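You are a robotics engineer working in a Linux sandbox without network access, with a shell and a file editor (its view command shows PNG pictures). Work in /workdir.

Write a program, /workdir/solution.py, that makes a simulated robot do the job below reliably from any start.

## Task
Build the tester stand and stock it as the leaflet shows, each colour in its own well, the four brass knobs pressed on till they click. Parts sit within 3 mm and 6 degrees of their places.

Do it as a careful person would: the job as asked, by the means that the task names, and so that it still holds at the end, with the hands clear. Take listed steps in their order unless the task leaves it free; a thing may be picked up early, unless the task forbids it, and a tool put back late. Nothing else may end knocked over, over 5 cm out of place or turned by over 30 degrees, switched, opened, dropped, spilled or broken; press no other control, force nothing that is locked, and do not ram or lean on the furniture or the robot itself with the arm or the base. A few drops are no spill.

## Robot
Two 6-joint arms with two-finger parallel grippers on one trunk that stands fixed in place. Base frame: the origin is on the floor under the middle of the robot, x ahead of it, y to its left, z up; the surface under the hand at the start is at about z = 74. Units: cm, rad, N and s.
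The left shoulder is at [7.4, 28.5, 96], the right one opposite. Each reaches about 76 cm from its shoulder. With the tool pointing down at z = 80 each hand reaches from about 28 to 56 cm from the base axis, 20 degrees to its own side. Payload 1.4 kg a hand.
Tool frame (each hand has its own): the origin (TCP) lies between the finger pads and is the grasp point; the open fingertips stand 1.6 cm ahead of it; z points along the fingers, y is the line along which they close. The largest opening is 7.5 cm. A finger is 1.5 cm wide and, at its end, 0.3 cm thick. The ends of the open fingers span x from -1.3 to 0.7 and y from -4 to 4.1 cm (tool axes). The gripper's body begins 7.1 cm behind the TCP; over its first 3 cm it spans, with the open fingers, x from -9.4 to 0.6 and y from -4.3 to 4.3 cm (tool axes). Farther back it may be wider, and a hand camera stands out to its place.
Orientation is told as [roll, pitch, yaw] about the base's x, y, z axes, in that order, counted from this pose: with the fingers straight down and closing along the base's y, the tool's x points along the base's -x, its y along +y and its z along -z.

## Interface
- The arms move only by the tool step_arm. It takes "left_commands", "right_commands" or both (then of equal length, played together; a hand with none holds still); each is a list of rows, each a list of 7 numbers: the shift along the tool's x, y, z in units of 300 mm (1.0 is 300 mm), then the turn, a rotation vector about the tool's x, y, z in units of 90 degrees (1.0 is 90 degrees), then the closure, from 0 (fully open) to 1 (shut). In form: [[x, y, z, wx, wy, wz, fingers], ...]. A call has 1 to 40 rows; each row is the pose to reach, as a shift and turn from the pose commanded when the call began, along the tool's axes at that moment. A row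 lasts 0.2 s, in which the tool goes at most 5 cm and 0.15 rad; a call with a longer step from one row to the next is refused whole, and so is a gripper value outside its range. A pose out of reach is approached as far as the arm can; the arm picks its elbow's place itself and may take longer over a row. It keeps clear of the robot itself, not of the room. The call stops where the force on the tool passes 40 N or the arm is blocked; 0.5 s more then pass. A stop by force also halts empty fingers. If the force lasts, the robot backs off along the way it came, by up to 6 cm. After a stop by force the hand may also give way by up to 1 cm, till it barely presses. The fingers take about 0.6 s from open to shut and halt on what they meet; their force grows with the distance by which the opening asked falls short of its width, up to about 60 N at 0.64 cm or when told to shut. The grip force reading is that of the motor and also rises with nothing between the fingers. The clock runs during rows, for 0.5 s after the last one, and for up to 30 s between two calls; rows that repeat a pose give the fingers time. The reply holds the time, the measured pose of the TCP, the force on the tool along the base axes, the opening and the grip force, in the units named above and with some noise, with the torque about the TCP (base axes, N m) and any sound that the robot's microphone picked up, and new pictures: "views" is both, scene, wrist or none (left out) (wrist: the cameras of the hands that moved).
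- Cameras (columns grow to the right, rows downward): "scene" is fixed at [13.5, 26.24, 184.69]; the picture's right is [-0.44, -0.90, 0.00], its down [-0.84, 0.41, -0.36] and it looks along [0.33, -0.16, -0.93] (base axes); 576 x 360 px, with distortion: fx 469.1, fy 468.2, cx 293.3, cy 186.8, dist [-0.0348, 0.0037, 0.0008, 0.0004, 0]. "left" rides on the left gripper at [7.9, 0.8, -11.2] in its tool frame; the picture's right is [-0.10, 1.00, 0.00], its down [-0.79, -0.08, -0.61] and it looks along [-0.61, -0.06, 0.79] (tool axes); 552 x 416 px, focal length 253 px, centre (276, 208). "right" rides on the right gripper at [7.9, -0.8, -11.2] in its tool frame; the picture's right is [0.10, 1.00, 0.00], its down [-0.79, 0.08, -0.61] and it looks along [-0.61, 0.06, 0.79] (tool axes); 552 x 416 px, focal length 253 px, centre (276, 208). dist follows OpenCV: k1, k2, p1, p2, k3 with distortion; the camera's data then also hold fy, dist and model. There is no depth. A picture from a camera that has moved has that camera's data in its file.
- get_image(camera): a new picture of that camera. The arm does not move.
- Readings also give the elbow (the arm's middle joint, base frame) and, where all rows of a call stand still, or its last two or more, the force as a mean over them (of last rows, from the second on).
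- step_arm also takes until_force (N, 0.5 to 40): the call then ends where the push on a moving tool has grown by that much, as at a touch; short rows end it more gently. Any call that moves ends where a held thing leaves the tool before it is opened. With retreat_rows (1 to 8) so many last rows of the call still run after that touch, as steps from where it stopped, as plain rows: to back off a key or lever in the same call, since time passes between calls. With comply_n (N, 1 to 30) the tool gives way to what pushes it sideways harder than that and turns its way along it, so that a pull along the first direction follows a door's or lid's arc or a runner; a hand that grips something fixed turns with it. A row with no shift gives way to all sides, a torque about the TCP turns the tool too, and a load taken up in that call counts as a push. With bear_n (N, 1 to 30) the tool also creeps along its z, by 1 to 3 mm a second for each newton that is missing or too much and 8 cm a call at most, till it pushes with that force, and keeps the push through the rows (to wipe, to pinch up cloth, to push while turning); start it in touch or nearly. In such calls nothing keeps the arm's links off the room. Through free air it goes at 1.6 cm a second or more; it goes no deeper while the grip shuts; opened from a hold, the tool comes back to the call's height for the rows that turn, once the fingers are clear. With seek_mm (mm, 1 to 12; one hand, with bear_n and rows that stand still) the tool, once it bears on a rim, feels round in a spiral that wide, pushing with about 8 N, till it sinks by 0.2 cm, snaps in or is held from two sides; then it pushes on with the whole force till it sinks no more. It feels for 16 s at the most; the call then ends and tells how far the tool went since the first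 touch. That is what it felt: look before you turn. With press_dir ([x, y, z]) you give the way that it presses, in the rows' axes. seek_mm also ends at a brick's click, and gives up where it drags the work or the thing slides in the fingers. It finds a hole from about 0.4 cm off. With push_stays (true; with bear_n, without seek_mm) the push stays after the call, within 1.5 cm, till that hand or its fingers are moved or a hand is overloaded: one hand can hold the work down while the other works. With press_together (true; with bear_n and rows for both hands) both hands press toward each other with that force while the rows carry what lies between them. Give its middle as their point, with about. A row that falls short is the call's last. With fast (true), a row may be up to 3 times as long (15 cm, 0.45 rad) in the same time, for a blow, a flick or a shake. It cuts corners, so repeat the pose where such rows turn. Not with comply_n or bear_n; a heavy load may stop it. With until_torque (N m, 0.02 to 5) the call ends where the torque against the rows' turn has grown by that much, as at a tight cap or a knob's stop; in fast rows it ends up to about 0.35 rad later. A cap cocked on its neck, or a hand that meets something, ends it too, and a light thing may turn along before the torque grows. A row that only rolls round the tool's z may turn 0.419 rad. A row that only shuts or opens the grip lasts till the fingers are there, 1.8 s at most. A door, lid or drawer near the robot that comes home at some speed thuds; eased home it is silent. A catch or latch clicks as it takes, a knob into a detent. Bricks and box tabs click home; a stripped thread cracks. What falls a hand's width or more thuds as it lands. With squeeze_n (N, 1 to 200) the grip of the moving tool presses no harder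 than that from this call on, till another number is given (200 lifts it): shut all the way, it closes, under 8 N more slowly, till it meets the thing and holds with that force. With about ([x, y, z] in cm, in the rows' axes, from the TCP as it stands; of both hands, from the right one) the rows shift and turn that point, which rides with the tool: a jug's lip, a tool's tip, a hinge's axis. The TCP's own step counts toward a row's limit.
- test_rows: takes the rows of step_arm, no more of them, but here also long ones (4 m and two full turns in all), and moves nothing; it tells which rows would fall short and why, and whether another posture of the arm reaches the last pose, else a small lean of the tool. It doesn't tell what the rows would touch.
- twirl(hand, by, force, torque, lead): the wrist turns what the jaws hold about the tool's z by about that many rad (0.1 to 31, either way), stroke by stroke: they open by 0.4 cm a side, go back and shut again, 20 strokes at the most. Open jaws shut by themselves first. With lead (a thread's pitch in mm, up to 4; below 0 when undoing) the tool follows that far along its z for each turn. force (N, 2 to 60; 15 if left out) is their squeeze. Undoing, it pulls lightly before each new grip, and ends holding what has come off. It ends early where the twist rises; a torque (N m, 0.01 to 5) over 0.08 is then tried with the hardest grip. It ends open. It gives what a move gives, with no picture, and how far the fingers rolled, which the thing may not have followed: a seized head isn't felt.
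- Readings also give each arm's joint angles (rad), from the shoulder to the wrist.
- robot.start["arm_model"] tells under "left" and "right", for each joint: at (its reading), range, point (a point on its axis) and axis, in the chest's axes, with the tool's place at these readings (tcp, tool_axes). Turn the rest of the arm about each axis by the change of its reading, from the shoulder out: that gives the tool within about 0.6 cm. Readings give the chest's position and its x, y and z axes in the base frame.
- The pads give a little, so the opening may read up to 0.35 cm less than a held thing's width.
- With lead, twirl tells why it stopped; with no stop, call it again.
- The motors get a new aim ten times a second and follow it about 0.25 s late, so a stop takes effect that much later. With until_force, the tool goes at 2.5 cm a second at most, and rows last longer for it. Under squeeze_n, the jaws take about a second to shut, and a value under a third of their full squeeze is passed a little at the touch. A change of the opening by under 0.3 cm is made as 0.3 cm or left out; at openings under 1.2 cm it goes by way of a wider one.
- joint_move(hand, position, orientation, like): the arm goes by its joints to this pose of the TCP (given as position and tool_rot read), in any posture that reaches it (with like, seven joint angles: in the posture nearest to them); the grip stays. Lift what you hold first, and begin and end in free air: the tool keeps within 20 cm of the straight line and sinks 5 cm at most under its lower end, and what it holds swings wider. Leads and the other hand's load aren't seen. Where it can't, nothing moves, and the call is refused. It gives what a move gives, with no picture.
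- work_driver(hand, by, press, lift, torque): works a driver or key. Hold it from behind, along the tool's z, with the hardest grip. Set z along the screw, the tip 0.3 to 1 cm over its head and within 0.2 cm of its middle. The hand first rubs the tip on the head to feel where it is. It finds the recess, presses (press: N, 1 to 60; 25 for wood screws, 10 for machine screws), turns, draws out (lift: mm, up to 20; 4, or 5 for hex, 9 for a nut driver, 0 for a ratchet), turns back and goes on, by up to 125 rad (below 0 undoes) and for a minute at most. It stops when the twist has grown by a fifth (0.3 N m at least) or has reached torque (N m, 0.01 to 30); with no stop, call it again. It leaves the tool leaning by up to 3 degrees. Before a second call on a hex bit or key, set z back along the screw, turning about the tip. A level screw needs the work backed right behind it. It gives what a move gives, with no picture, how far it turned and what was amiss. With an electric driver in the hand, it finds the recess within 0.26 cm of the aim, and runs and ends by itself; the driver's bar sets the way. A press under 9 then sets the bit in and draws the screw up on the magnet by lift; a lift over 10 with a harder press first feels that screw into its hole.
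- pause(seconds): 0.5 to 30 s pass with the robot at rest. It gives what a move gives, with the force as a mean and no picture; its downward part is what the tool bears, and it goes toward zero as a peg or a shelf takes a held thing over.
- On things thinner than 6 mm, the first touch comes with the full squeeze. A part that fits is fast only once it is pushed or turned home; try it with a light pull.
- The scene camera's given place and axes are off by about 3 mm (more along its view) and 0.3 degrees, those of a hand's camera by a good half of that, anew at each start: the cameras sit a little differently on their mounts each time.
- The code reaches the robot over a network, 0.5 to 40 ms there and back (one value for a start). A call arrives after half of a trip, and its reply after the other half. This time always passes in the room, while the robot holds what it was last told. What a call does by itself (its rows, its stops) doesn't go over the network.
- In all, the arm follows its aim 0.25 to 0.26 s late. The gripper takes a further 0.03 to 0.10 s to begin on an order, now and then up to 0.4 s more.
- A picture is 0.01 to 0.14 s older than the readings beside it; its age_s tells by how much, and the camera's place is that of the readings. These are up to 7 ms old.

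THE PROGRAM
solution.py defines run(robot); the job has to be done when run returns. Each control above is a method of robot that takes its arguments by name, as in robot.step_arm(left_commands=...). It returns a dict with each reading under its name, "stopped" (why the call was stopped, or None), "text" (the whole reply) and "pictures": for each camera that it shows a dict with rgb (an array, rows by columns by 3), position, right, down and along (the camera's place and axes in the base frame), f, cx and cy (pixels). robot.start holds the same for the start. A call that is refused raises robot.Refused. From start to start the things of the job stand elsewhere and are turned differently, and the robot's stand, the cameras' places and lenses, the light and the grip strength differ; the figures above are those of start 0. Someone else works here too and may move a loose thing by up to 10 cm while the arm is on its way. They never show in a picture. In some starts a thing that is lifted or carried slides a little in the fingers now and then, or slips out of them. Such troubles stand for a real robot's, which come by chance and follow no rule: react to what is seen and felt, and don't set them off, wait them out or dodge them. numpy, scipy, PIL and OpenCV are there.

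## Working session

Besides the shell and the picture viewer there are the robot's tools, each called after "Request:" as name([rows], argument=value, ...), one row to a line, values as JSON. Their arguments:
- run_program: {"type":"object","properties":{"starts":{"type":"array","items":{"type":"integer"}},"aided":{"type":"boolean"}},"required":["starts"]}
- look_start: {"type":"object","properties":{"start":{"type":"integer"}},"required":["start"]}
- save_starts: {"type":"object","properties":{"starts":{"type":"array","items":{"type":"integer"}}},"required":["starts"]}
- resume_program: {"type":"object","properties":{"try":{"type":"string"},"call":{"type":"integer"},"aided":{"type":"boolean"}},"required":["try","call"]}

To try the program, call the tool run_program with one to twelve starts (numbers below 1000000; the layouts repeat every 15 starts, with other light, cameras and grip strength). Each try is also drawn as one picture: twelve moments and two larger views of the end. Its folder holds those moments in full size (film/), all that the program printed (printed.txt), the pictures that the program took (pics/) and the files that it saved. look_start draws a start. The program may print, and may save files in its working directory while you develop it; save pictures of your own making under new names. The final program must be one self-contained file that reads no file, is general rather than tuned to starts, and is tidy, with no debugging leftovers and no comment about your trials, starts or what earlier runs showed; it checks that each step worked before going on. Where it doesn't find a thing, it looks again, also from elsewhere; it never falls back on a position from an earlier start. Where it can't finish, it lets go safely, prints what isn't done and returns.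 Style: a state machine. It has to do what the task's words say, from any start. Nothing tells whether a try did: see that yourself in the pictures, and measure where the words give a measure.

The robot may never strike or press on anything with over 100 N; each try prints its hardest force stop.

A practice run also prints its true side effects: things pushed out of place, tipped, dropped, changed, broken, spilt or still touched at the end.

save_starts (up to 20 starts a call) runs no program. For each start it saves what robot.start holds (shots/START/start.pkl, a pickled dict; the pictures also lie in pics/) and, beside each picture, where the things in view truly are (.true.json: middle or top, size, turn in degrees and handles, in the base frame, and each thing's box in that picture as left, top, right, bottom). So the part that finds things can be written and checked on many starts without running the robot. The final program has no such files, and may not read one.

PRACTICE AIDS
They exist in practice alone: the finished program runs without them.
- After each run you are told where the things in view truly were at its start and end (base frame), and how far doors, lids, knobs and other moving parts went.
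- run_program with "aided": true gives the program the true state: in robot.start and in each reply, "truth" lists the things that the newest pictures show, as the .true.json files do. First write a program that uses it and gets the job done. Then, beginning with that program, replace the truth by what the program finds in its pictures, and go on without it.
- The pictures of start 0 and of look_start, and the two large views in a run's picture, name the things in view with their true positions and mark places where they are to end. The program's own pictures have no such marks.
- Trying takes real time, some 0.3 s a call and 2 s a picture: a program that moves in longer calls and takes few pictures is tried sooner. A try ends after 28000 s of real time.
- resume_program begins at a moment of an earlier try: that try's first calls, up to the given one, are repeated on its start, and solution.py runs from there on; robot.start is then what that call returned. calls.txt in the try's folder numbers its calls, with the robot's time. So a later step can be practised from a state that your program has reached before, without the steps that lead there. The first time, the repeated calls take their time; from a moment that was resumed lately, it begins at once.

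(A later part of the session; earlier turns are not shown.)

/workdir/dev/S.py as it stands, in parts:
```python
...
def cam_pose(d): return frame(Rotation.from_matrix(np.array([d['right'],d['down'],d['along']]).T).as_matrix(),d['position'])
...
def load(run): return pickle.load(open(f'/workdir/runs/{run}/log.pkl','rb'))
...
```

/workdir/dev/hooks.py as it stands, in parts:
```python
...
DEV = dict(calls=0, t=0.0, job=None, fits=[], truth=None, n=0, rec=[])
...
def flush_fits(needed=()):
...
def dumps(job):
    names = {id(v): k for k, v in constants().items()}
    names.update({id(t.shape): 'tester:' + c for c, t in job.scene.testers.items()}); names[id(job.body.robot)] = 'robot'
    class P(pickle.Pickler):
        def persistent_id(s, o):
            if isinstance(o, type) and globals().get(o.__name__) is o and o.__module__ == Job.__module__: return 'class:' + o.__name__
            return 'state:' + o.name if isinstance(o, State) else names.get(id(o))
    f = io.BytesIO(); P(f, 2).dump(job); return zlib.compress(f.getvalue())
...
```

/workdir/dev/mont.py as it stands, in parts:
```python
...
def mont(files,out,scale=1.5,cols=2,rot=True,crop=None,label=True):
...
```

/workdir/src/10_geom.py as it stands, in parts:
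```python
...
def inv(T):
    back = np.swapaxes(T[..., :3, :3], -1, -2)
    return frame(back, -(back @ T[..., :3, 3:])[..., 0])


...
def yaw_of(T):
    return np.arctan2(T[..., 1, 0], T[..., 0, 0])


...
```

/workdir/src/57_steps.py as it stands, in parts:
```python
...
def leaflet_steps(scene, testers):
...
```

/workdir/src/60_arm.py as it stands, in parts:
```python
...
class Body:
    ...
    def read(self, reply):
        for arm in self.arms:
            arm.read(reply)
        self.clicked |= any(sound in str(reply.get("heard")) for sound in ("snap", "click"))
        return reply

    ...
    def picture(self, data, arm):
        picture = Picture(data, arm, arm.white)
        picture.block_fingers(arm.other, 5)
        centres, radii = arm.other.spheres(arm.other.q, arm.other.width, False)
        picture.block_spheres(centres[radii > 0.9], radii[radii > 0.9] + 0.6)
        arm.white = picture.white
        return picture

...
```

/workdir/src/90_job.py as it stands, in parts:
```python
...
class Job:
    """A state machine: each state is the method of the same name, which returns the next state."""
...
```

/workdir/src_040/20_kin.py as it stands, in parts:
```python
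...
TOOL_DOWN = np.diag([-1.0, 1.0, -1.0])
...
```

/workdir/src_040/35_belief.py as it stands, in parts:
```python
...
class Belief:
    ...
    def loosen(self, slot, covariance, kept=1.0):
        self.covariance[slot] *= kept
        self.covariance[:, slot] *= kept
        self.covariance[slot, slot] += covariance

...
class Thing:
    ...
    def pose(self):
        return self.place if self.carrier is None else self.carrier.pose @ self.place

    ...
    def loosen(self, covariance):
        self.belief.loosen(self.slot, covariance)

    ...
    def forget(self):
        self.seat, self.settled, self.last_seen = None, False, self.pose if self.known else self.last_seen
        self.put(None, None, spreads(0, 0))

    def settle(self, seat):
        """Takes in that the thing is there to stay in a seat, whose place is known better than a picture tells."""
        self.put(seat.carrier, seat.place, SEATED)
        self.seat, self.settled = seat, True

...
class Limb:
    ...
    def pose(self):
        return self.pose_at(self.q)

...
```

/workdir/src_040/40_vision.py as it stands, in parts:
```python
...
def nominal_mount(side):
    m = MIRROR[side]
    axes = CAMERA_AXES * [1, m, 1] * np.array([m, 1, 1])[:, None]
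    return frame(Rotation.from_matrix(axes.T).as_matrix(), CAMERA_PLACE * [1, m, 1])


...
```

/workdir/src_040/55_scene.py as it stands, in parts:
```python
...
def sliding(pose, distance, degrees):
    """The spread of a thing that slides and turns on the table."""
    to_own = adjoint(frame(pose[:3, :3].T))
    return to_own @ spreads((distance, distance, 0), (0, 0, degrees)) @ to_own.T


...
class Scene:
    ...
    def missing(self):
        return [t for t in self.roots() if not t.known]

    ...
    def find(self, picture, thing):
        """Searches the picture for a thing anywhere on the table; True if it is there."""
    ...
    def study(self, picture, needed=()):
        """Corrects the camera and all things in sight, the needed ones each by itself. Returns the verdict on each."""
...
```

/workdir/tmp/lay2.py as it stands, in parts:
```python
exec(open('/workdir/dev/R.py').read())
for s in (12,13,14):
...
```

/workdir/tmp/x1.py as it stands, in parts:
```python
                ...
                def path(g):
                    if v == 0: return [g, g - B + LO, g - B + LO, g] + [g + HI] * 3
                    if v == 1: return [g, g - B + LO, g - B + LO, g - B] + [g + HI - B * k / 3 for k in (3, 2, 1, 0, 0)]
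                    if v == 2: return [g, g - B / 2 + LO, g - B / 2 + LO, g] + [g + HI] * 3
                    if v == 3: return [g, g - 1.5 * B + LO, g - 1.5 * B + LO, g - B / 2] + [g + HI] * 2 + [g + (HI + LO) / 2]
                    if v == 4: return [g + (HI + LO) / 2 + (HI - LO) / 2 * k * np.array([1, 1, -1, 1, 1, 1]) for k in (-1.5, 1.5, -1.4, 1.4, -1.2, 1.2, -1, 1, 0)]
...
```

View /workdir/tmp/m.png

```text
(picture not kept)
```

```bash
cd /workdir; cat dev/hooks.py; cat dev/build.py; cat dev/R.py; cat src/32_parts.py
```

```text
# ======================= development hooks (never in the final program)
import pickle, io, os, sys, time, base64, zlib, traceback
np.set_printoptions(precision=2, suppress=True, linewidth=200)
DEV = dict(calls=0, t=0.0, job=None, fits=[], truth=None, n=0, rec=[])
LOGF = None
def log(*a):
    global LOGF
    if LOGF is None: LOGF = open('log.txt', 'w')
    print(*a, file=LOGF, flush=True)
def mr(q): return np.round(np.asarray(q) * 1000).astype(int)
def tw(x): return np.r_[x[:3] * 10, np.degrees(x[3:])].round(1)
_call = Body.call
def call(self, control, **kw):
    DEV['calls'] += 1
    q0 = {a.side: a.q for a in self.arms}
    r = _call(self, control, **kw)
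    DEV['t'] = r['time_s']
    if r.get('pictures'): DEV['truth'] = r.get('truth'); DEV['raw'] = r['pictures']
    who = sys._getframe(1).f_code.co_name
    if who == 'play':
        f = sys._getframe(2)
        who = f.f_code.co_name
        if who in ('follow', 'bear', 'rest'): who = f.f_back.f_code.co_name + '.' + who
    extra = [l for l in r['text'].split('\n') if 'heard' in l or 'click' in l or 'thud' in l or 'reach' in l or 'short' in l]
    for a in self.arms:
        rows = kw.get(a.side + '_commands')
        if (rows is not None and who != 'pictures' or kw.get('hand') == a.side) and (not DEV.get('quiet') or r['stopped'] or extra):
            log(f"  c{DEV['calls']} {r['time_s']:.1f} {a.side[0]} {who} n{len(rows or [])} dq{mr(a.q - q0[a.side])} p{a.pose[:3, 3]} w{a.width} F{r[a.side + '_contact_force']}", r['stopped'] or '', *extra)
    DEV['rec'].append(dict(n=DEV['calls'], who=who, kw=kw, r={k: v for k, v in r.items() if k not in ('pictures',)}, q={a.side: a.q for a in self.arms}, cmd={a.side: a.command for a in self.arms}))
    return r
Body.call = call
_approach = Arm.approach
def approach(self, goal):
    free = ''.join(str(j) for j in range(6) if goal[j] != self.q[j]); DEV['quiet'] = True
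    try: _approach(self, goal)
    finally: DEV['quiet'] = False
    log(f"  c{DEV['calls']} app {free} left{mr(goal - self.q)} {((self.pose_at(goal) - self.pose)[:3, 3] * 10).round(1)} drift{mr(self.drift)}")
Arm.approach = approach
_miss = Arm.miss
def miss(self, rider, goal, leeway, hover):
    m = _miss(self, rider, goal, leeway, hover)
    if sys._getframe(1).f_code.co_name != 'aim':
        q = self.nearest(rider, goal, leeway, [1] if hover else [])[0]
        log(f"     miss {m:.1f} {tw(untwist(inv(self.pose_at(q) @ rider) @ goal))} h{(self.pose @ rider - goal)[2, 3]:.2f}")
    return m
Arm.miss = miss
_sink = Arm.sink
def sink(self, *a):
    d = _sink(self, *a); log(f"     sunk {d:.2f} of {a[1]}"); return d
Arm.sink = sink
_run = Fit.run
def frun(self):
    _run(self); DEV['fits'].append(self); self.ok = False; self.who = sys._getframe(1).f_code.co_name; return self
Fit.run = frun
_accept = Fit.accept
def accept(self, *a):
    self.ok = True; _accept(self, *a)
Fit.accept = accept
def flush_fits(needed=()):
    pics = {}
    for f in DEV['fits']: pics.setdefault(id(f.picture), []).append(f)
    for fs in pics.values():
        pic = fs[0].picture; side = pic.camera.carrier.side; k = 2
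        msg = ('; '.join(f"{'' if f.ok else '!'}{'?' * (f.who == 'find')}{f.thing.name[:7]} {f.share:.2f}/{f.count}/{f.surprise:.1f}" + (f" {tw(f.x)}" if f.thing in needed else '') for f in fs if (f.thing in needed or f.who == 'find' and f.ok or f.who != 'find' and (not f.ok or f.surprise > 3))))
        if msg: log(f"   pic c{pic.number} {side[0]}:", msg)
        if SAVE_PICS:
            im = cv2.resize(cv2.cvtColor(np.clip(pic.colour * pic.white, 0, 255).astype(np.uint8), cv2.COLOR_RGB2BGR), None, fx=k, fy=k, interpolation=cv2.INTER_CUBIC)
            for f in {f.thing: f for f in fs if f.ok or f.who != 'find'}.values():
                if not len(f.edges): continue
                P, px, n = pic.project(f.relative, f.edges); s = pic.shows(px) & (P[:, 2] > 1)
                if not s.any(): continue
                o, c = pic.nearest_edges(px[s], n[s], 1.5)
                for q, oo, cc in zip(px[s], o, c):
                    cv2.circle(im, tuple(((q + .5) * k - .5).round().astype(int).tolist()), 1, ((0, 255, 0) if f.ok else (255, 255, 0)) if abs(oo) < .8 and cc > .1 else (0, 0, 255), -1)
            cv2.imwrite(f"o{pic.number:04d}{side[0]}{'' if not os.path.exists(f'o{pic.number:04d}{side[0]}.jpg') else 'b'}.jpg", im, [cv2.IMWRITE_JPEG_QUALITY, 88])
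    DEV['fits'] = []
_pictures = Body.pictures
def pictures(self, *arms):
    flush_fits()
    P = _pictures(self, *arms)
    for p in P: p.number = DEV['calls']
    if SAVE_PICS: pickle.dump((dumps(DEV['job']), {k: {a: b for a, b in v.items() if a != 'rgb'} for k, v in DEV['raw'].items()}, DEV['truth']), open(f"b{DEV['calls']:04d}.pkl", 'wb'))
    return P
Body.pictures = pictures
def true_offset(thing, base):
    T = DEV['truth'] or []
    def tp(t):
        m = [u for u in T if u['name'].endswith(t.name)]
        return min(m, key=lambda u: norm(t.pose[:2, 3] - u['centre'][:2])) if m else None
    a, b = tp(thing), tp(base)
    if a and b:
        B = flat(*b['centre'][:2], rad(b['yaw'] + 90)); B = B if abs(yaw_of(B)) < 1.6 else B @ frame(rot_z(np.pi))
        mid = apply(inv(base.pose) @ thing.pose, (thing.shape.low + thing.shape.high) / 2)
        return f"true {apply(inv(B), np.array(a['centre']))} z{a['foot_top_z']} yaw{a['yaw'] - b['yaw']:.0f} est {mid} yaw{np.degrees(yaw_of(inv(base.pose) @ thing.pose)):.1f}"
_look = Job.look
def look(self, arms, *needed):
    try: return _look(self, arms, *needed)
    finally:
        flush_fits(needed)
        if needed and DEV['truth']:
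            s = true_offset(needed[0], self.scene.base)
            if s: log('     ', s)
Job.look = look
_error = Step.error
def error(self):
    e = _error(self); log(f"     error {self.thing.name} {tw(untwist(inv(self.seat.pose) @ self.thing.pose))} {np.round(e, 2)}"); return e
Step.error = error
def constants():
    return {k: v for k, v in globals().items() if isinstance(v, (Shape, Grip))}
def dumps(job):
    names = {id(v): k for k, v in constants().items()}
    names.update({id(t.shape): 'tester:' + c for c, t in job.scene.testers.items()}); names[id(job.body.robot)] = 'robot'
    class P(pickle.Pickler):
        def persistent_id(s, o):
            if isinstance(o, type) and globals().get(o.__name__) is o and o.__module__ == Job.__module__: return 'class:' + o.__name__
            return 'state:' + o.name if isinstance(o, State) else names.get(id(o))
    f = io.BytesIO(); P(f, 2).dump(job); return zlib.compress(f.getvalue())
def loads(data, robot):
    class U(pickle.Unpickler):
        def persistent_load(s, k):
            kind, _, name = k.partition(':')
            return robot if k == 'robot' else tester_bottle(name) if kind == 'tester' else globals()[name] if kind == 'class' else State[name] if kind == 'state' else globals()[k]
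    return U(io.BytesIO(zlib.decompress(data))).load()
class Stop(BaseException): pass
def wrap_state(name):
    inner = getattr(Job, name)
    def state(self):
        what = self.steps[0].thing.name if self.steps else ''
        left = len(self.steps) if self.asked else 99
        log(f"== c{DEV['calls']} t{DEV['t']:.0f} {name.upper()} {what} ({left})" + (f" TROUBLE {self.trouble}" if name == 'recover' else ''))
        open(f"s{DEV['calls']:04d}_{name}.pkl", 'wb').write(dumps(self))
        if name == 'plan' and left <= STOP_AT: raise Stop
        t0 = time.process_time()
        try: nxt = inner(self)
        finally: flush_fits()
        if name == 'put_back': log(f"     seat {self.step.seat.pose[:3, 3]} lying {on_its_side(self.step.seat.pose)} cost {self.grasp.cost:.1f} cpu {time.process_time() - t0:.1f}")
        if name.startswith('plan') and nxt in (State.PICK, State.SHOVE):
            g = self.grasp if nxt is State.PICK else self.shoving.grasp
            log(f"     {g.arm.side} cost {g.cost:.1f} pinch {apply(g.holds[0], PINCH)} pitch {np.degrees(np.arccos(-g.holds[0][2, 2])):.0f} cpu {time.process_time() - t0:.1f}",
                '' if nxt is State.PICK else f"shove {g.thing.name} {tw(untwist(inv(g.thing.pose) @ self.shoving.pose))}")
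        if name == 'shove': log(f"     shove left {tw(untwist(inv(self.shoving.thing.pose) @ self.shoving.pose))}")
        if name == 'read_leaflet': log('    ', [s.thing.name for s in self.steps if 'tester' in s.thing.name])
        return nxt
    setattr(Job, name, state)
for _s in State:
    if _s is not State.DONE: wrap_state(_s.name.lower())
def run(robot):
    if SNAPSHOT:
        job = loads(base64.b64decode(SNAPSHOT), robot); job.body.read(robot.start); DEV['calls'] = FIRST_CALL; DEV['t'] = robot.start['time_s']
    else: job = Job(robot)
    DEV['job'] = job
    try:
        PREPARE(job)
        job.run()
    except Stop: print('stopped for development')
    except Exception: log(traceback.format_exc()); print(traceback.format_exc()[-600:])
    log(f"== end c{DEV['calls']} t{DEV['t']:.0f}")
    pickle.dump(DEV['rec'], open('rec.pkl', 'wb'))
def PREPARE(job): pass
SNAPSHOT, FIRST_CALL, STOP_AT, SAVE_PICS = None, 0, -1, True
# build.py [final] [stop=N] [from=RUN:CALL] [extra=file] [nopics]
import sys,glob,base64,os
os.chdir('/workdir'); A=dict((a.split('=')+[1])[:2] for a in sys.argv[1:])
s=''.join(open(f).read() for f in sorted(glob.glob('src/*.py')))
if 'final' not in A:
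    s+=open('dev/hooks.py').read()
    if 'stop' in A: s+=f"STOP_AT = {A['stop']}\n"
    if 'nopics' in A: s+="SAVE_PICS = False\n"
    if 'from' in A:
        run,c=A['from'].split(':'); f=max(glob.glob(f'runs/{run}/s{int(c):04d}_*.pkl'),key=lambda f:('_plan' in f,os.path.getmtime(f))); print(f)
        s+=f"SNAPSHOT, FIRST_CALL = {base64.b64encode(open(f,'rb').read())!r}, {c}\n"
    if 'extra' in A: s+=open(A['extra']).read()
open('solution.py','w').write(s); compile(s,'solution.py','exec'); print(len(s.split('\n')),'lines')
# offline replay: job,pics,truth = at(run,call)
exec(open('/workdir/dev/S.py').read())
import os,json
exec(open('/workdir/dev/hooks.py').read())
LOGF=sys.stdout; os.makedirs('/workdir/tmp/o',exist_ok=True)
def png_for(d,side,meta):
    for f in sorted(glob.glob(f'{d}/pics/*_{side}.json')):
        j=json.load(open(f))
        if j.get('age_s')==meta.get('age_s') and np.allclose(j['position'],meta['position']): return f[:-4]+'png'
def at(run,call):
    d=f'/workdir/runs/{run}'; data,raw,truth=pickle.load(open(f'{d}/b{call:04d}.pkl','rb')); job=loads(data,None); pics={}
    for side,meta in raw.items():
        arm=getattr(job.body,side); rgb=cv2.cvtColor(cv2.imread(png_for(d,side,meta)),cv2.COLOR_BGR2RGB)
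        pics[side]=job.body.picture(dict(meta,rgb=rgb),arm); pics[side].number=call
    DEV['truth']=truth; DEV['job']=job
    return job,pics,truth
def show(needed=(),scale=.7,cols=2,crop=None):
    os.chdir('/workdir/tmp/o')
    for f in glob.glob('*.jpg'): os.remove(f)
    flush_fits(needed); mont(sorted(glob.glob('*.jpg')),'/workdir/tmp/m.png',scale,cols,crop=crop); os.chdir('/workdir')
Thing.settled=False
Thing.last_seen=None
Arm.shunned=[]


def wells(x, ys, z, radius, count=20):
    return [ring(x, y, z - 0.04, radius, count) for y in ys]


def lattice(xs, ys, zs):
    return np.column_stack(grid(xs, ys, zs))


def stepped_panel():
    profile = [(-5.5, 0), (5.5, 0), (5.5, HIGH_STEP), (-0.1, HIGH_STEP), (-0.1, LOW_STEP), (-5.5, LOW_STEP)]
    edges = [outline([(x, y, z) for x, z in profile]) for y in (-0.6, 0.6)]
    edges += [line((x, -0.6, z), (x, 0.6, z), 0.3) for x, z in profile]
    edges += [ring(x, 0, z, 0.29, 10) for x, z in PINS]
    return Shape(edges, [slab(5.5, 0.6, LOW_STEP), (-0.1, -0.6, 0, 5.5, 0.6, HIGH_STEP)],
                 [(x, 0, 0.3, z, z + PIN) for x, z in PINS], [(x, 0, 0.29, z + 0.1, z + PIN - 0.3) for x, z in PINS],
                 spots={"shaded walnut": np.vstack([lattice((-4, -1), 0, 3), lattice((1, 4), 0, 7.5)])})


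def tester_bottle(colour):
    rings = ((8.24, 0.86, 16), (6.3, 0.86, 16), (3.81, 1.565, 24), (1.98, 1.565, 24), (0.98, 1.29, 20))
    return Shape([ring(0, 0, *r) for r in rings], rods=[(0, 0, 0.85, 5.5, 8.2), (0, 0, 1.3, 1.0, 5.3), (0, 0, 1.57, 1.98, 3.81)],
                 flanks=[(0, 0, 0.86, 6.5, 8.0), (0, 0, 1.29, 4.0, 4.9), (0, 0, 1.565, 2.1, 3.7)],
                 glass=[(0, 0, 1.54, 0, 5.9)], spots={colour: lattice(0, (-0.4, 0.4), (3.9, 6.0, 7.0, 8.0))}, crisp=0.58)


def printed_leaflet():
    rules = [line((0, -20.1, z), (0, 20.1, z), 1.5) for z in (9.45, 18.25, 27.0)]
    sheet = outline([(0, -21.05, 0), (0, 21.05, 0), (0, 21.05, 30.1), (0, -21.05, 30.1)], 1.0)
    plan = outline([(0, -7.4, 1.15), (0, -17.85, 1.15), (0, -17.85, 8.0), (0, -7.4, 8.0)], 0.3)
    return Shape([sheet, plan] + rules, [(0, -21.05, 0, 0.3, 21.05, 30.1)],
                 spots={"print": lattice(0, (-8.2, -11.4, -13.8, -16.2), (1.6, 3.2))})


BASE_TOP, SHELF_TOP, RACK_TOP, TRAY_TOP = 2.4, 1.4, 2.0, 1.8
SLOT_X, SIDE_YS, WELL_YS = 3.0, (12.5, -12.5), (7.0, 0.0, -7.0)
FRONT_ROW_X, JAR_Y, HOLDER_YS = -6.6, 9.0, (-10.0, -6.0, -2.0, 2.0)
LOW_STEP, HIGH_STEP, PIN = 4.6, 9.0, 2.2
PINS = ((-2.85, LOW_STEP), (2.25, HIGH_STEP))
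UPPER_HOLE_X, UPPER_WELL_X, BOARD_SLOT_X = -0.5, -0.72, 1.9
POCKET_YS, TRAY_YS = (-11.55, -6.05), (6.75, 2.25, -2.25, -6.75)
PANEL_DEPTH, BOARD_DEPTH, WELL_DEPTH, JAR_DEPTH, PEG = 1.6, 1.1, 0.9, 0.8, 1.2
PLAN_DOTS = [(0, y, z) for z in (6.35, 4.6) for y in (-10.15, -12.6, -15.08)]
BLANK_PAPER = (0, -6.3, 5.5)

BASE = Shape([block(9.8, 15.0, BASE_TOP, 0.3)] + wells(FRONT_ROW_X, [JAR_Y], BASE_TOP, 2.19, 24)
             + [oblong(SLOT_X, y, BASE_TOP - 0.03, 5.57, 0.67) for y in SIDE_YS]
             + wells(FRONT_ROW_X, HOLDER_YS, BASE_TOP, 0.31, 8), [slab(9.8, 15.0, BASE_TOP)],
             spots={"walnut": lattice((-8.8, -3.5, 3, 8.8), (-14, -7, 0, 7, 14), BASE_TOP)})
PANEL = stepped_panel()
SHELF_SPOTS = {"maple": lattice((-1.6, 0.8), (-13.5, -10, -3.5, 3.5, 10, 13.5), SHELF_TOP)}
PLAIN_SHELF = Shape([block(2.5, 14.5, SHELF_TOP)] + wells(0, SIDE_YS, SHELF_TOP, 0.35, 10) + wells(0, WELL_YS, SHELF_TOP, 1.63),
                    [slab(2.5, 14.5, SHELF_TOP)], spots=SHELF_SPOTS)
SLOTTED_SHELF = Shape([block(2.8, 14.5, SHELF_TOP), oblong(BOARD_SLOT_X, 0, SHELF_TOP - 0.03, 0.25, 8.08)]
                      + wells(UPPER_HOLE_X, SIDE_YS, SHELF_TOP, 0.35, 10) + wells(UPPER_WELL_X, WELL_YS, SHELF_TOP, 1.63),
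                      [slab(2.8, 14.5, SHELF_TOP)], spots=SHELF_SPOTS)
BOARD = Shape([block(0.2, 8.0, 12.5)], [slab(0.2, 8.0, 12.5)], spots={"maroon": lattice(-0.2, (-7, -2.5, 2.5, 7), (2.6, 5, 7, 11.8))})
RACK = Shape([block(6.3, 13.25, RACK_TOP)] + [oblong(0, y, RACK_TOP - 0.03, 5.6, 0.7) for y in POCKET_YS],
             [slab(6.3, 13.25, RACK_TOP)], spots={"grey": lattice(-5, (-2, 3, 8, 12), RACK_TOP)}, crisp=0.7)
TRAY = Shape([block(4.2, 9.0, TRAY_TOP)], [slab(4.2, 9.0, TRAY_TOP)],
             spots={"grey": lattice((-3.4, 0.5), (-8.3, -4.5, 0, 4.5, 8.3), TRAY_TOP)}, crisp=0.68)
KNOB = Shape([ring(0, 0, 0, 0.675, 28), ring(0, 0, 1.74, 0.59, 20)], rods=[(0, 0, 0.68, 0, 1.75)],
             flanks=[(0, 0, 0.675, 0.1, 1.0), (0, 0, 0.66, 1.3, 1.6)], spots={"brass": lattice(0, 0, (0.5, 1.2))})
HOLDER = Shape([ring(0, 0, PEG, 0.6, 24), ring(0, 0, 3.4, 0.6, 24)] + [line((0, y, 3.8), (0, y, 8.4), 0.3) for y in (-0.36, 0.36)],
               [(-0.07, -0.35, 3.4, 0.07, 0.35, 8.4)], [(0, 0, 0.6, PEG, 3.4), (0, 0, 0.28, 0, PEG)],
               [(0, 0, 0.6, PEG + 0.1, 3.3), (0, 0, 0.27, 0.3, PEG - 0.1)], spots={"grey": lattice(0, 0, (1.8, 2.8))})
JAR = Shape([ring(0, 0, z, r, 24) for z, r in ((4.95, 2.04), (3.73, 2.07), (2.9, 2.1), (1.66, 2.1), (0.1, 2.05))],
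            rods=[(0, 0, 2.08, 0, 5.0)], flanks=[(0, 0, 2.06, 0.4, 1.6), (0, 0, 2.07, 4.0, 4.7)],
            spots={"lid": lattice((-1, 1), (-1, 1), 4.95), "coffee": lattice(-1.9, (-0.8, 0, 0.8), (0.9, 3.3)),
                   "label": lattice(-1.95, (-0.8, 0, 0.8), 2.3)}, crisp=0.65)
STAND = Shape(boxes=[slab(9.8, 15.0, BASE_TOP), (-2.5, -14.5, 0, 8.6, 14.5, 8.5), (2.9, -14.5, 0, 8.6, 14.5, 13.0)])
LEAFLET = printed_leaflet()
EASEL = Shape(boxes=[(0.5, -21, 0, 15.0, 21, 0.5)], crisp=0.7)
```

```bash
cd /workdir; cat src/60_arm.py; cat runs/040_start84/pics/391_left.json; ls runs/040_start84/pics | grep png | sort -n | awk -F_ '$1<=372' | sed 's/.png//; s/_left/l/; s/_right/r/' | tr '\n' ' '; cat dev/S.py
```

```text
# ---------------------------------------------------------------- moving the arms

HAND_MIDDLE = (-3.0, 0.0, -10.0)
DOWNWARD, LONGEST_LEAD, MOST_STRAY = np.eye(6)[1], 11.2, 0.4
HAND_CORNERS = [(8.9, 0, -12.3), (0, 2, -1), (0, -2, -1), (-8, 3, -8), (-8, -3, -8)]
TRUNK = Shape(boxes=[(-20, -70, 0, 15.5, 70, 86)], rods=[(x, y, 6.0, 80, 100) for x, y, _ in SHOULDER.values()])


class Trouble(Exception):
    """Something did not go as it should."""


class NoWay(Trouble):
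    """A move was given up before it began."""


class Arm(Limb):
    """A soft arm: a joint only moves while its command leads it by enough to overcome its friction."""

    STIFFNESS = np.array([80.0, 80.0, 80.0, 10.0, 10.0, 10.0])
    FRICTION = np.array([4.3, 1.7, 12, 8.6, 10.5, 10.6]) / 1000
    FRICTION_PER_CM = np.array([0, 0.48, 0, 0.8, 0.6, 0]) / 1000
    SMALLEST_STEP = np.array([2.5, 4, 4, 3, 3, 3]) / 1000
    RUN_UP = np.array([7, 8, 8, 14, 14, 12]) / 1000
    HEADING = np.array([1, 1, -1, -1, 1, 1])

    def __init__(self, body, side):
        super().__init__(body.belief, side)
        self.body, self.drift, self.shunned = body, np.zeros(6), []
        self.command = self.load = self.white = None
        self.closure, self.synced = 0.0, False

    @property
    def other(self):
        return self.body.right if self.side == "left" else self.body.left

    def spheres(self, q, width, load):
        """Centres (a row for each set of joints) and radii of spheres that cover arm, hand and load."""
        own = hand_spheres(width)
        if load and self.load:
            points = apply(self.load.place, self.load.shape.edges[::4, :3])
            own = np.vstack([own, np.c_[points, np.full(len(points), 0.1)]])
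        centres = np.concatenate([apply(self.pose_at(q), own[:, :3]), apply(self.stand, link_spheres(self.side, q + self.offsets))], -2)
        return centres, np.r_[own[:, 3], np.full(5, LINK_RADIUS)]

    def clearance(self, q, things, width=None, load=True, cap=3.0, other_at=None):
        """The least gap, at each set of joints, to the table, the things and the other arm at the joints given for it."""
        centres, radii = self.spheres(q, self.width if width is None else width, load)
        gaps = clearance(centres, radii, [t for t in things if t is not self.load], cap)
        gaps = np.minimum(gaps, (centres[..., 2] - radii).min(1) - TABLE)
        corners = apply(forward(self.side, q), HAND_CORNERS)
        gaps = np.minimum(gaps, TRUNK.distance(corners.reshape(-1, 3)).reshape(len(q), -1).min(1) - 2.6)
        return gaps if other_at is None else np.minimum(gaps, self.gap_to_other(q, other_at))

    def gap_to_other(self, q, other_at):
        """The room, at each set of joints, beyond what the robot keeps between its arms; it keeps more round the wrists and links."""
        (mine, radii), (theirs, sizes) = self.spheres(q, self.width, True), self.other.spheres(other_at, self.other.width, True)
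        a, b = ((r > 0.9) | (np.arange(len(r)) % 5 == 0) for r in (radii, sizes))
        return (norm(mine[:, a, None] - theirs[b], axis=-1) - 1.5 * (radii[a, None] + sizes[b])).min((1, 2)) - 3.0

    def rows(self, commands):
        back = inv(forward(self.side, self.command))
        scale = np.repeat([30, np.pi / 2], 3)
        return [[*map(float, untwist(back @ forward(self.side, q)) / scale), self.closure] for q in commands]

    def play(self, commands, **options):
        """Sends joint commands, a row for each and more where a step would be too long."""
        rows = [self.command]
        for q in commands:
            q = within_reach(q)
            step = untwist(inv(forward(self.side, rows[-1])) @ forward(self.side, q))
            parts = int(max(norm(step[:3]) / 4.3, norm(step[3:]) / 0.13)) + 1
            rows += list(np.linspace(rows[-1], q, parts + 1)[1:])
        for first in range(1, len(rows), 40):
            chunk = rows[first:first + 40]
            reply = self.body.call("step_arm", **{f"{self.side}_commands": self.rows(chunk)}, **options)
            self.command = chunk[-1]
            if reply["stopped"] or "out of reach" in reply["text"]:
                self.body.lose_commands()
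                raise Trouble(f"the {self.side} arm {reply['stopped'] or 'fell short'}")
            if self.load and not self.holds(self.load):
                raise Trouble(f"the {self.load.name} has slipped out")

    def sync(self):
        """Sets the command anew, in free air, so that it is known exactly."""
        command = within_reach(self.command_for(self.q), 0.03)
        T = forward(self.side, command)
        angles = Rotation.from_matrix(T[:3, :3] @ TOOL_DOWN).as_euler("xyz")
        with suppress(NoWay):
            reply = self.body.call("joint_move", hand=self.side, position=T[:3, 3].tolist(), orientation=angles.tolist())
            self.command, self.synced = command, True
            if reply["stopped"]:
                self.body.lose_commands()

    def lead_against(self, q, force, point, torque=(0, 0, 0)):
        """The lead with which the joints exert a force at a point, and a torque in N cm."""
        return np.r_[force, torque] @ self.jacobian(q, point) / 100 / self.STIFFNESS

    def command_for(self, q, heading=0):
        """The command that brings the joints to q when they come with the signs of heading; for zero, that keeps them there."""
        pose = self.pose_at(q)
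        levers = np.abs(self.jacobian(q, apply(pose, HAND_MIDDLE))[2])
        command = q + self.drift + np.sign(heading) * (self.FRICTION + self.FRICTION_PER_CM * levers)
        if self.load:
            command += self.lead_against(q, self.load.grip.weight * UP, apply(pose @ self.load.place, self.load.shape.middle))
        return command

    def lever(self, point):
        """How far a point on the tool sinks for a radian of the shoulder."""
        return -self.jacobian(self.q, point)[2, 1]

    def follow(self, path, rest=2):
        """Takes the joints through a path; those with next to nothing to do stay where they are."""
        path = np.vstack([self.q, path])
        idle = np.abs(path - self.q).max(0) < self.SMALLEST_STEP
        path[:, idle] = self.q[idle]
        commands = [self.command_for(q, q - before) for before, q in zip(path, path[1:])]
        self.via = [q for q in path[1:-1] if norm(q - path[-1]) > 0.05]
        self.play(commands + commands[-1:] * rest)

    def approach(self, goal):
        """Backs off the joints that have to move, toward the robot, and brings them in from there; learns from what they miss."""
        moving = goal != self.q
        heading = self.HEADING * moving
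        run_up, goal = self.RUN_UP * heading, goal + self.lag * moving + self.PLAY * heading
        self.via = [goal - 2 * run_up]
        self.play([self.command_for(goal - run_up, -heading)] * 2
                  + [self.command_for(goal - share * run_up, heading) for share in (1, 0.5, 0, 0, 0)])
        if norm((self.pose_at(goal) - self.pose)[:3, 3]) > 0.9:
            raise Trouble(f"something is in the way of the {self.side} hand")
        self.drift += 0.25 * moving * np.clip(goal - self.q, -self.RUN_UP, self.RUN_UP)
        self.drift = np.clip(self.drift, -self.RUN_UP, self.RUN_UP)

    def straight(self, pose, pace=0.6, rest=2):
        """Moves the tool along a straight line, by pace cm a row."""
        start = self.pose
        step = untwist(inv(start) @ pose)
        count = int(max(norm(step[:3]), 25 * norm(step[3:])) / pace) + 1
        path = self.joints_for(np.array([start @ twist(step * share) for share in np.arange(1, count + 1) / count]))
        if joint_room(path).min() < -0.1:
            raise NoWay(f"the {self.side} arm can't reach")
        self.follow(path, rest)

    def withdraw(self, distance):
        """Backs the hand away, as nearly along its way out as the arm reaches."""
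        inward = (SHOULDER[self.side] - self.pose[:3, 3]) * (1, 1, 0)
        ways = [way_out(self.pose) + share * inward / norm(inward) for share in (0, 0.2, 0.4, 0.7)] + [UP]
        poses = frame(p=distance * np.array(ways)) @ self.pose
        self.straight(poses[np.minimum(joint_room(self.joints_for(poses)), 0).argmax()], pace=0.9)

    def travel(self, goal, things):
        if not self.synced:
            self.sync()
        stops = route(self, goal, things)
        path = []
        for start, end in zip(stops, stops[1:]):
            count = int(sweep(self, start, end) / 2.6 + 2.5)
            shares = np.arange(1, count + 1) / count
            path += list(start + np.outer(shares - 0.6 * np.sin(2 * np.pi * shares) / (2 * np.pi), end - start))
        self.follow(path, rest=3)

    def nearest(self, rider, goal, leeway, free):
        """The joints that bring a frame riding on the tool nearest to the goal when only the free ones move, and the miss in leeways."""
        q = self.q.copy()
        for _ in range(3):
            T = self.pose_at(q) @ rider
            miss = untwist(inv(T) @ goal) / leeway
            J = block_diag(T[:3, :3].T, T[:3, :3].T) @ self.jacobian(q, T[:3, 3]) / leeway[:, None]
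            q[free] += np.linalg.pinv(J[:, free]) @ miss
        return q, norm(miss)

    def miss(self, rider, goal, leeway, hover):
        """How far the rider is off the goal; from a hover, how far it would be once the shoulder alone had lowered it."""
        height = (self.pose @ rider - goal)[2, 3]
        if hover and not 0.35 * hover < height < 1.8 * hover:
            return np.inf
        return self.nearest(rider, goal, leeway, [1] if hover else [])[1]

    def aim(self, rider, goal, leeway, hover=0.0):
        """Works at the miss until it is small, with no more joints than need be, since each comes to rest a little at random."""
        for attempt in range(10):
            if self.miss(rider, goal, leeway, hover) < 1 + 0.06 * attempt:
                break
            for free in ([0, 4, 5], [3], [0, 3, 4, 5], [1, 2, 3], [0, 1, 2, 3, 4, 5]):
                q, miss = self.nearest(rider, goal, leeway, sorted({*free, 1}) if hover else free)
                if miss < 0.7:
                    break
            if hover:
                q[1] -= hover / self.lever(goal[:3, 3])
                if 1 not in free and abs(q[1] - self.q[1]) * self.lever(goal[:3, 3]) < 0.4 * hover:
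                    q[1] = self.q[1]
            self.approach(q)

    def bear(self, goal, force, point, rows=2):
        """Heads for the goal, and presses down with a force at a point on the tool once there."""
        heading = np.where(np.abs(goal - self.q) < self.SMALLEST_STEP, 0, goal - self.q)
        command = self.command_for(goal, heading) + self.lead_against(goal, -force * UP, point)
        self.play([(self.command + command) / 2] + [command] * (rows - 1))

    def push(self, goal, force, point):
        """Presses down hard. Where that takes too long a lead, the push leans toward the line from the wrist, where the arm is stiffer."""
        stiff = point - apply(self.stand, linkage(self.side, goal + self.offsets)[1][3])
        for share in np.linspace(0, 1, 11):
            lead = self.lead_against(goal, -force * (UP + share * stiff * (1, 1, 0) / stiff[2]), point)
            command = self.command_for(goal, lead) + lead
            if norm((self.pose_at(command) - self.pose)[:3, 3]) < LONGEST_LEAD:
                break
        self.play([command] * 2)

    def wiggle(self, goal, force, point, sideways, arm_length):
        """Eases off, then presses down lightly while a sideways force goes round and a twist goes to and fro."""
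        command = self.command_for(goal, DOWNWARD) + self.lead_against(goal, -force * UP, point)
        leads = [sideways * self.lead_against(goal, (np.cos(a), np.sin(a), 0), point, arm_length * np.sin(0.75 * a) * UP)
                 for a in np.arange(16) * np.pi / 4]
        self.play([self.command_for(goal, -DOWNWARD)] * 2 + [command + lead for lead in leads] + [command] * 2)

    def sink(self, landing, depth):
        """Lowers the load to the landing and on into its seat, wiggling it where it stalls. Returns how deep it went.

        A hand that strays meanwhile is brought back, which also rights a load that has caught in its seat and turned in the fingers.
        """
        def offset():
            return ((self.pose - top) @ self.load.place)[:3, 3]

        def gone():
            return -offset()[2]

        top, stalls = self.pose_at(landing), 0
        point = (top @ self.load.place)[:3, 3]
        self.follow([(self.q + landing) / 2, landing + DOWNWARD * 0.2 / self.lever(point)], rest=0)
        for _ in range(16):
            before = gone()
            if before > depth + 0.3 or stalls > (0 if before > depth - min(0.3, 0.4 * depth) else 5 if before > 0.1 else 3):
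                break
            goal = self.joints_for(shift(z=-before - (0.05 if stalls else 0.15 if before < 0.1 else 0.45)) @ top)
            if stalls:
                self.wiggle(goal, 1.5, point, 1.0 + 0.8 * stalls, 3 + 0.6 * self.load.shape.high[:2].max())
            else:
                self.bear(goal, 2.0, point)
            if norm(offset()[:2]) > MOST_STRAY:
                self.drag(np.array([shift(z=-gone()) @ top] * 5))
            stalls = 0 if gone() - before > (0.15 if stalls else 0.06) else stalls + 1
        return gone()

    def set_down(self):
        """Lowers the load until something bears it."""
        for _ in range(60):
            before, point = self.pose[2, 3], (self.pose @ self.load.place)[:3, 3]
            self.bear(self.joints_for(shift(z=-0.6) @ self.pose), 1.0, point, rows=3)
            if before - self.pose[2, 3] < 0.1:
                break

    def drag(self, poses):
        """Takes the tool through poses against friction, adding to each joint's lead what it falls short."""
        extra, most = np.zeros(6), np.array([7, 7, 5, 3, 3, 1.5]) / self.STIFFNESS
        for goal in self.joints_for(poses):
            command = self.command_for(goal, goal - self.q) + extra
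            self.play([(self.command + command) / 2, command, command])
            extra = np.clip(extra + 0.6 * (goal - self.q), -most, most)

    def rest(self, rows=1, **options):
        """Takes the strain off the joints."""
        self.play([self.command_for(self.q)] * rows, **options)

    def set_opening(self, width):
        """The opening that the fingers are to take with the next rows."""
        self.closure = max(0.0, 1 - width / 7.5)

    def holds(self, thing):
        return self.closure == 1 and abs(self.width - thing.grip.size) < 0.28

    def shut(self, squeeze):
        self.closure = 1.0
        self.rest(6, squeeze_n=squeeze)


class Body:
    """Both arms and the line to the robot."""

    def __init__(self, robot, belief):
        self.robot, self.belief, self.clicked = robot, belief, False
        self.left, self.right = self.arms = Arm(self, "left"), Arm(self, "right")
        self.read(robot.start)
        self.lose_commands()

    def lose_commands(self):
        """At the start and after a stop, all that is known of either arm's command is that it is near the reading."""
        for arm in self.arms:
            arm.command, arm.synced = arm.q, False

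    def read(self, reply):
        for arm in self.arms:
            arm.read(reply)
        self.clicked |= any(sound in str(reply.get("heard")) for sound in ("snap", "click"))
        return reply

    def call(self, control, **arguments):
        try:
            return self.read(getattr(self.robot, control)(**arguments))
        except self.robot.Refused as refusal:
            raise NoWay(f"{control} was refused: {refusal}") from None

    def picture(self, data, arm):
        picture = Picture(data, arm, arm.white)
        picture.block_fingers(arm.other, 5)
        centres, radii = arm.other.spheres(arm.other.q, arm.other.width, False)
        picture.block_spheres(centres[radii > 0.9], radii[radii > 0.9] + 0.6)
        arm.white = picture.white
        return picture

    def pictures(self, *arms):
        reply = self.call("step_arm", views="wrist", **{f"{arm.side}_commands": arm.rows([arm.command]) for arm in arms})
        return [self.picture(reply["pictures"][arm.side], arm) for arm in arms]
{"position": [54.61, 12.61, 97.73], "right": [0.9939, -0.0937, 0.0581], "down": [-0.0326, 0.2538, 0.9667], "along": [-0.1053, -0.9628, 0.2492], "f": 253.3, "cx": 276.0, "cy": 208.0, "age_s": 0.055}000l 000r 000_scene 006l 006r 010l 010r 013l 016l 018l 023r 026r 028r 033r 036l 041l 045l 052l 052r 057l 057r 059l 059r 066l 066r 071l 071r 074l 077l 081l 085l 085r 089l 089r 095l 095r 105l 105r 109l 109r 114r 117r 120r 124l 124r 133l 133r 137l 137r 144l 144r 148l 148r 152l 159l 162l 166l 166r 177l 177r 186l 186r 193l 193r 197l 197r 201r 204r 207r 211l 211r 217l 217r 226l 226r 233l 233r 235r 239r 242r 245l 245r 252l 252r 254l 254r 261l 261r 267l 267r 270r 274r 277r 282l 282r 288l 288r 290l 290r 296l 296r 303l 303r 305r 309r 313r 316l 316r 319l 319r 325l 325r 333l 333r 335l 341l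 356l 359l 362l 366l 370l 370r import glob,sys,pickle,time
sys.path.insert(0,'/workdir/dev')
exec(compile(''.join(open(f).read() for f in sorted(glob.glob('/workdir/src/*.py'))),'all','exec'))
from mont import mont
np.set_printoptions(precision=2,suppress=True,linewidth=170)
def read_pose(r,side): return frame(Rotation.from_euler('xyz',r[side+'_tool_rot']).as_matrix()@TOOL_DOWN,r[side+'_position'])
def cam_pose(d): return frame(Rotation.from_matrix(np.array([d['right'],d['down'],d['along']]).T).as_matrix(),d['position'])
def qcov(side,q,cam,sig):
    J=jacobian(side,q,cam[:3,3]); J=np.vstack([cam[:3,:3].T@J[:3],cam[:3,:3].T@J[3:]]); return J@np.diag(np.broadcast_to(sig,6)**2)@J.T
def draw(fits,k=2):
    pic=fits[0].picture; im=cv2.resize(cv2.cvtColor(pic.rgb,cv2.COLOR_RGB2BGR),None,fx=k,fy=k,interpolation=cv2.INTER_CUBIC)
    for f in fits:
        P,px,n=f.project(f.relative(f.x),f.edges); s=pic.shows(px)
        if not s.any(): continue
        o,c=pic.nearest_edges(px[s],n[s],1.5)
        for q,oo,cc in zip(px[s],o,c): cv2.circle(im,tuple(((q+.5)*k-.5).round().astype(int)),1,(0,255,0) if abs(oo)<.8 and cc>.1 else (0,0,255),-1)
    return im
def truth_pose(t,z=None): return flat(t['centre'][0],t['centre'][1],rad(t['yaw']+90),t['foot_top_z'][0] if z is None else z)
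def rectify(pic,Trel,o,du,dv,w,h,k=60,ticks=.5):
    # plane through o (object frame); picture right = du, up = dv; spans +-w, +-h
    U,V=np.meshgrid(np.arange(-w,w,1/k),np.arange(h,-h,-1/k)); o,du,dv=map(np.array,(o,du,dv))
    uv=pic.pixels(apply(Trel,o+U[...,None]*du+V[...,None]*dv)).astype(np.float32)
    im=cv2.remap(cv2.cvtColor((255*(pic.rgb/255.)**.75).astype(np.uint8),cv2.COLOR_RGB2BGR),uv[...,0],uv[...,1],cv2.INTER_CUBIC)
    u0,v0=o@du,o@dv
    for u in np.arange(np.ceil((u0-w)/ticks)*ticks,u0+w,ticks):
        c=int(round((u-u0+w)*k)); im[:8,c:c+1]=(0,255,255); im[::10,c:c+1]=(0,255,255); cv2.putText(im,'%g'%round(u*du.sum(),2),(c-10,20),0,.35,(0,255,255))
    for v in np.arange(np.ceil((v0-h)/ticks)*ticks,v0+h,ticks):
        r=int(round((v0+h-v)*k)); im[r:r+1,:8]=(0,255,255); im[r:r+1,::10]=(0,255,255); cv2.putText(im,'%g'%round(v,2),(10,r+4),0,.35,(0,255,255))
    return im
def load(run): return pickle.load(open(f'/workdir/runs/{run}/log.pkl','rb'))
def rawpic(l,sig=[.01,.015,.02,.03,.03,.04]):
    side=l['side'];d=l['r']['pictures'][side];cam=cam_pose(d);q=inverse(side,read_pose(l['r'],side))
    pic=Picture(d,cam,qcov(side,q,cam,sig)+spreads(.2,.3)); pic.block_gripper(nominal_mount(side),l['r'][side+'_width'],side); return pic
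def plot(series,xr,yr,title='',w=300,h=260,gs=10):
    im=np.full((h,w,3),255,np.uint8); X=lambda x:int((x-xr[0])/(xr[1]-xr[0])*w); Y=lambda y:int((yr[1]-y)/(yr[1]-yr[0])*h)
    for g in np.arange(-100,101)*gs: c=(0,0,0) if g==0 else (220,220,220); cv2.line(im,(X(g),0),(X(g),h),c); cv2.line(im,(0,Y(g)),(w,Y(g)),c)
    for (xs,ys),c in zip(series,[(200,0,0),(0,0,220),(0,150,0),(200,0,200)]*5):
        for x,y in zip(xs,ys): cv2.circle(im,(X(x),Y(y)),2,c,-1)
    cv2.putText(im,title,(3,12),0,.45,(0,0,0)); cv2.rectangle(im,(0,0),(w-1,h-1),0); return im
def mr(q): return np.round(np.asarray(q) * 1000).astype(int)
def tw(x): return np.r_[x[:3] * 10, np.degrees(x[3:])].round(1)
```

```bash
cd /workdir; grep -n "BOARD_GRIP" -A3 src/50_plan.py | head; cat > tmp/rep84.py <<'E'
exec(open('/workdir/dev/R.py').read())
D='/workdir/runs/040_start84/pics/'
def meta(n,side):
    f=f'{D}{n:03d}_{side}.json'
    return json.load(open(f)) if os.path.exists(f) else None
cur={}
def reply():
    r={}
    for side,(m,w) in cur.items():
        T=cam_pose(m)@inv(nominal_mount(side))
        r[side+'_position']=T[:3,3]; r[side+'_tool_rot']=Rotation.from_matrix(T[:3,:3]@TOOL_DOWN).as_euler('xyz'); r[side+'_width']=w
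    return r
class Rb: pass
for s in ('left','right'): cur[s]=(meta(0,s),7.5)
rb=Rb(); rb.start=reply(); job=Job(rb); sc=job.scene; DEV['job']=job
def shot(n,needed=(),wl=7.5,find=False):
    sides=[s for s in ('left','right') if meta(n,s)]
    for s in sides: cur[s]=(meta(n,s),wl if s=='left' else 7.5)
    job.body.read(reply()); out=[]
    for s in sides:
        rgb=cv2.cvtColor(cv2.imread(f'{D}{n:03d}_{s}.png'),cv2.COLOR_BGR2RGB)
        p=job.body.picture(dict(meta(n,s),rgb=rgb),getattr(job.body,s)); p.number=n
        v=sc.study(p,needed); out.append([v.get(t) for t in needed])
        if find:
            for t in sc.missing(): sc.find(p,t)
    return out
os.chdir('/workdir/tmp/o')
for f in glob.glob('*.jpg'): os.remove(f)
for n in (6,10,13,16,18,23,26,28,33): shot(n,find=True); DEV['fits']=[]
print([t.name for t in sc.missing()])
steps=leaflet_steps(sc,list(sc.testers.values()))
for st in steps[:8]: st.thing.settle(st.seat)
st=steps[8]; b=sc.board
sc.base.loosen(sliding(sc.base.pose,1,3))
for n in (252,254,261,267,282,288,303,316,319,325,333): shot(n,[sc.base]); DEV['fits']=[]
print('base',sc.base.pose[:3,3],np.degrees(yaw_of(sc.base.pose)))
for n in (335,341): print(n,shot(n,[sc.rack])); flush_fits([sc.rack])
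sc.rack.forget(); shot(356,find=True); print(sc.rack.known); flush_fits([sc.rack])
open('/workdir/tmp/j84.pkl','wb').write(dumps(job)); pickle.dump(cur,open('/workdir/tmp/cur84.pkl','wb'))
mont([f'{D}{n:03d}_left.png' for n in (335,341,356,359,362,366)],'/workdir/tmp/m.png',.8,3)
E
time python3 tmp/rep84.py
```

```text
218:BOARD_GRIP = Grip(BOARD, lattice(0, (0, 2, 3.5, 5, 6.3), (10.5, 9)), -90, range(10, 90, 5),
219-                  size=0.4, opening=3.6, squeeze=60, weight=0.5, stand_off=5.5, balance=(0, 0), stands=False)
220-KNOB_GRIP = Grip(KNOB, [(0, 0, 1.3)], 0, range(10, 60, 5), size=1.36, opening=3.0, squeeze=45, weight=0.1, round_thing=True)
221-HOLDER_GRIP = Grip(HOLDER, [(0, 0, 2.6)], range(-60, 61, 10), range(10, 60, 5),
[]
base [45.49 -4.05 74.  ] -3.0968702377543202
335 [[True]]
   pic c335 l: rack 0.77/235/1.1 [-0.4 -1.1  0.7  0.1 -0.4  0.1]
341 [[True]]
   pic c341 l: rack 0.70/177/0.6 [ 0.5 -0.1  0.3  0.1 -0.2  0.2]
False
   pic c356 l: !?rack 0.25/315/3.0 [ -0.  -14.6  -5.   -0.5  -0.1   1. ]; !?rack 0.27/335/3.3 [ 10.3 -13.1  -4.6  -0.5  -0.3  -1.2]; !?rack 0.25/301/0.6 [-1.2  5.  -1.1 -0.1 -0.   0.1]; !?rack 0.26/372/1.5 [-1.9 -1.1 -1.6  0.1 -0.1 -3.7]
real	0m30.488s
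user	0m31.290s
sys	0m0.660s
```

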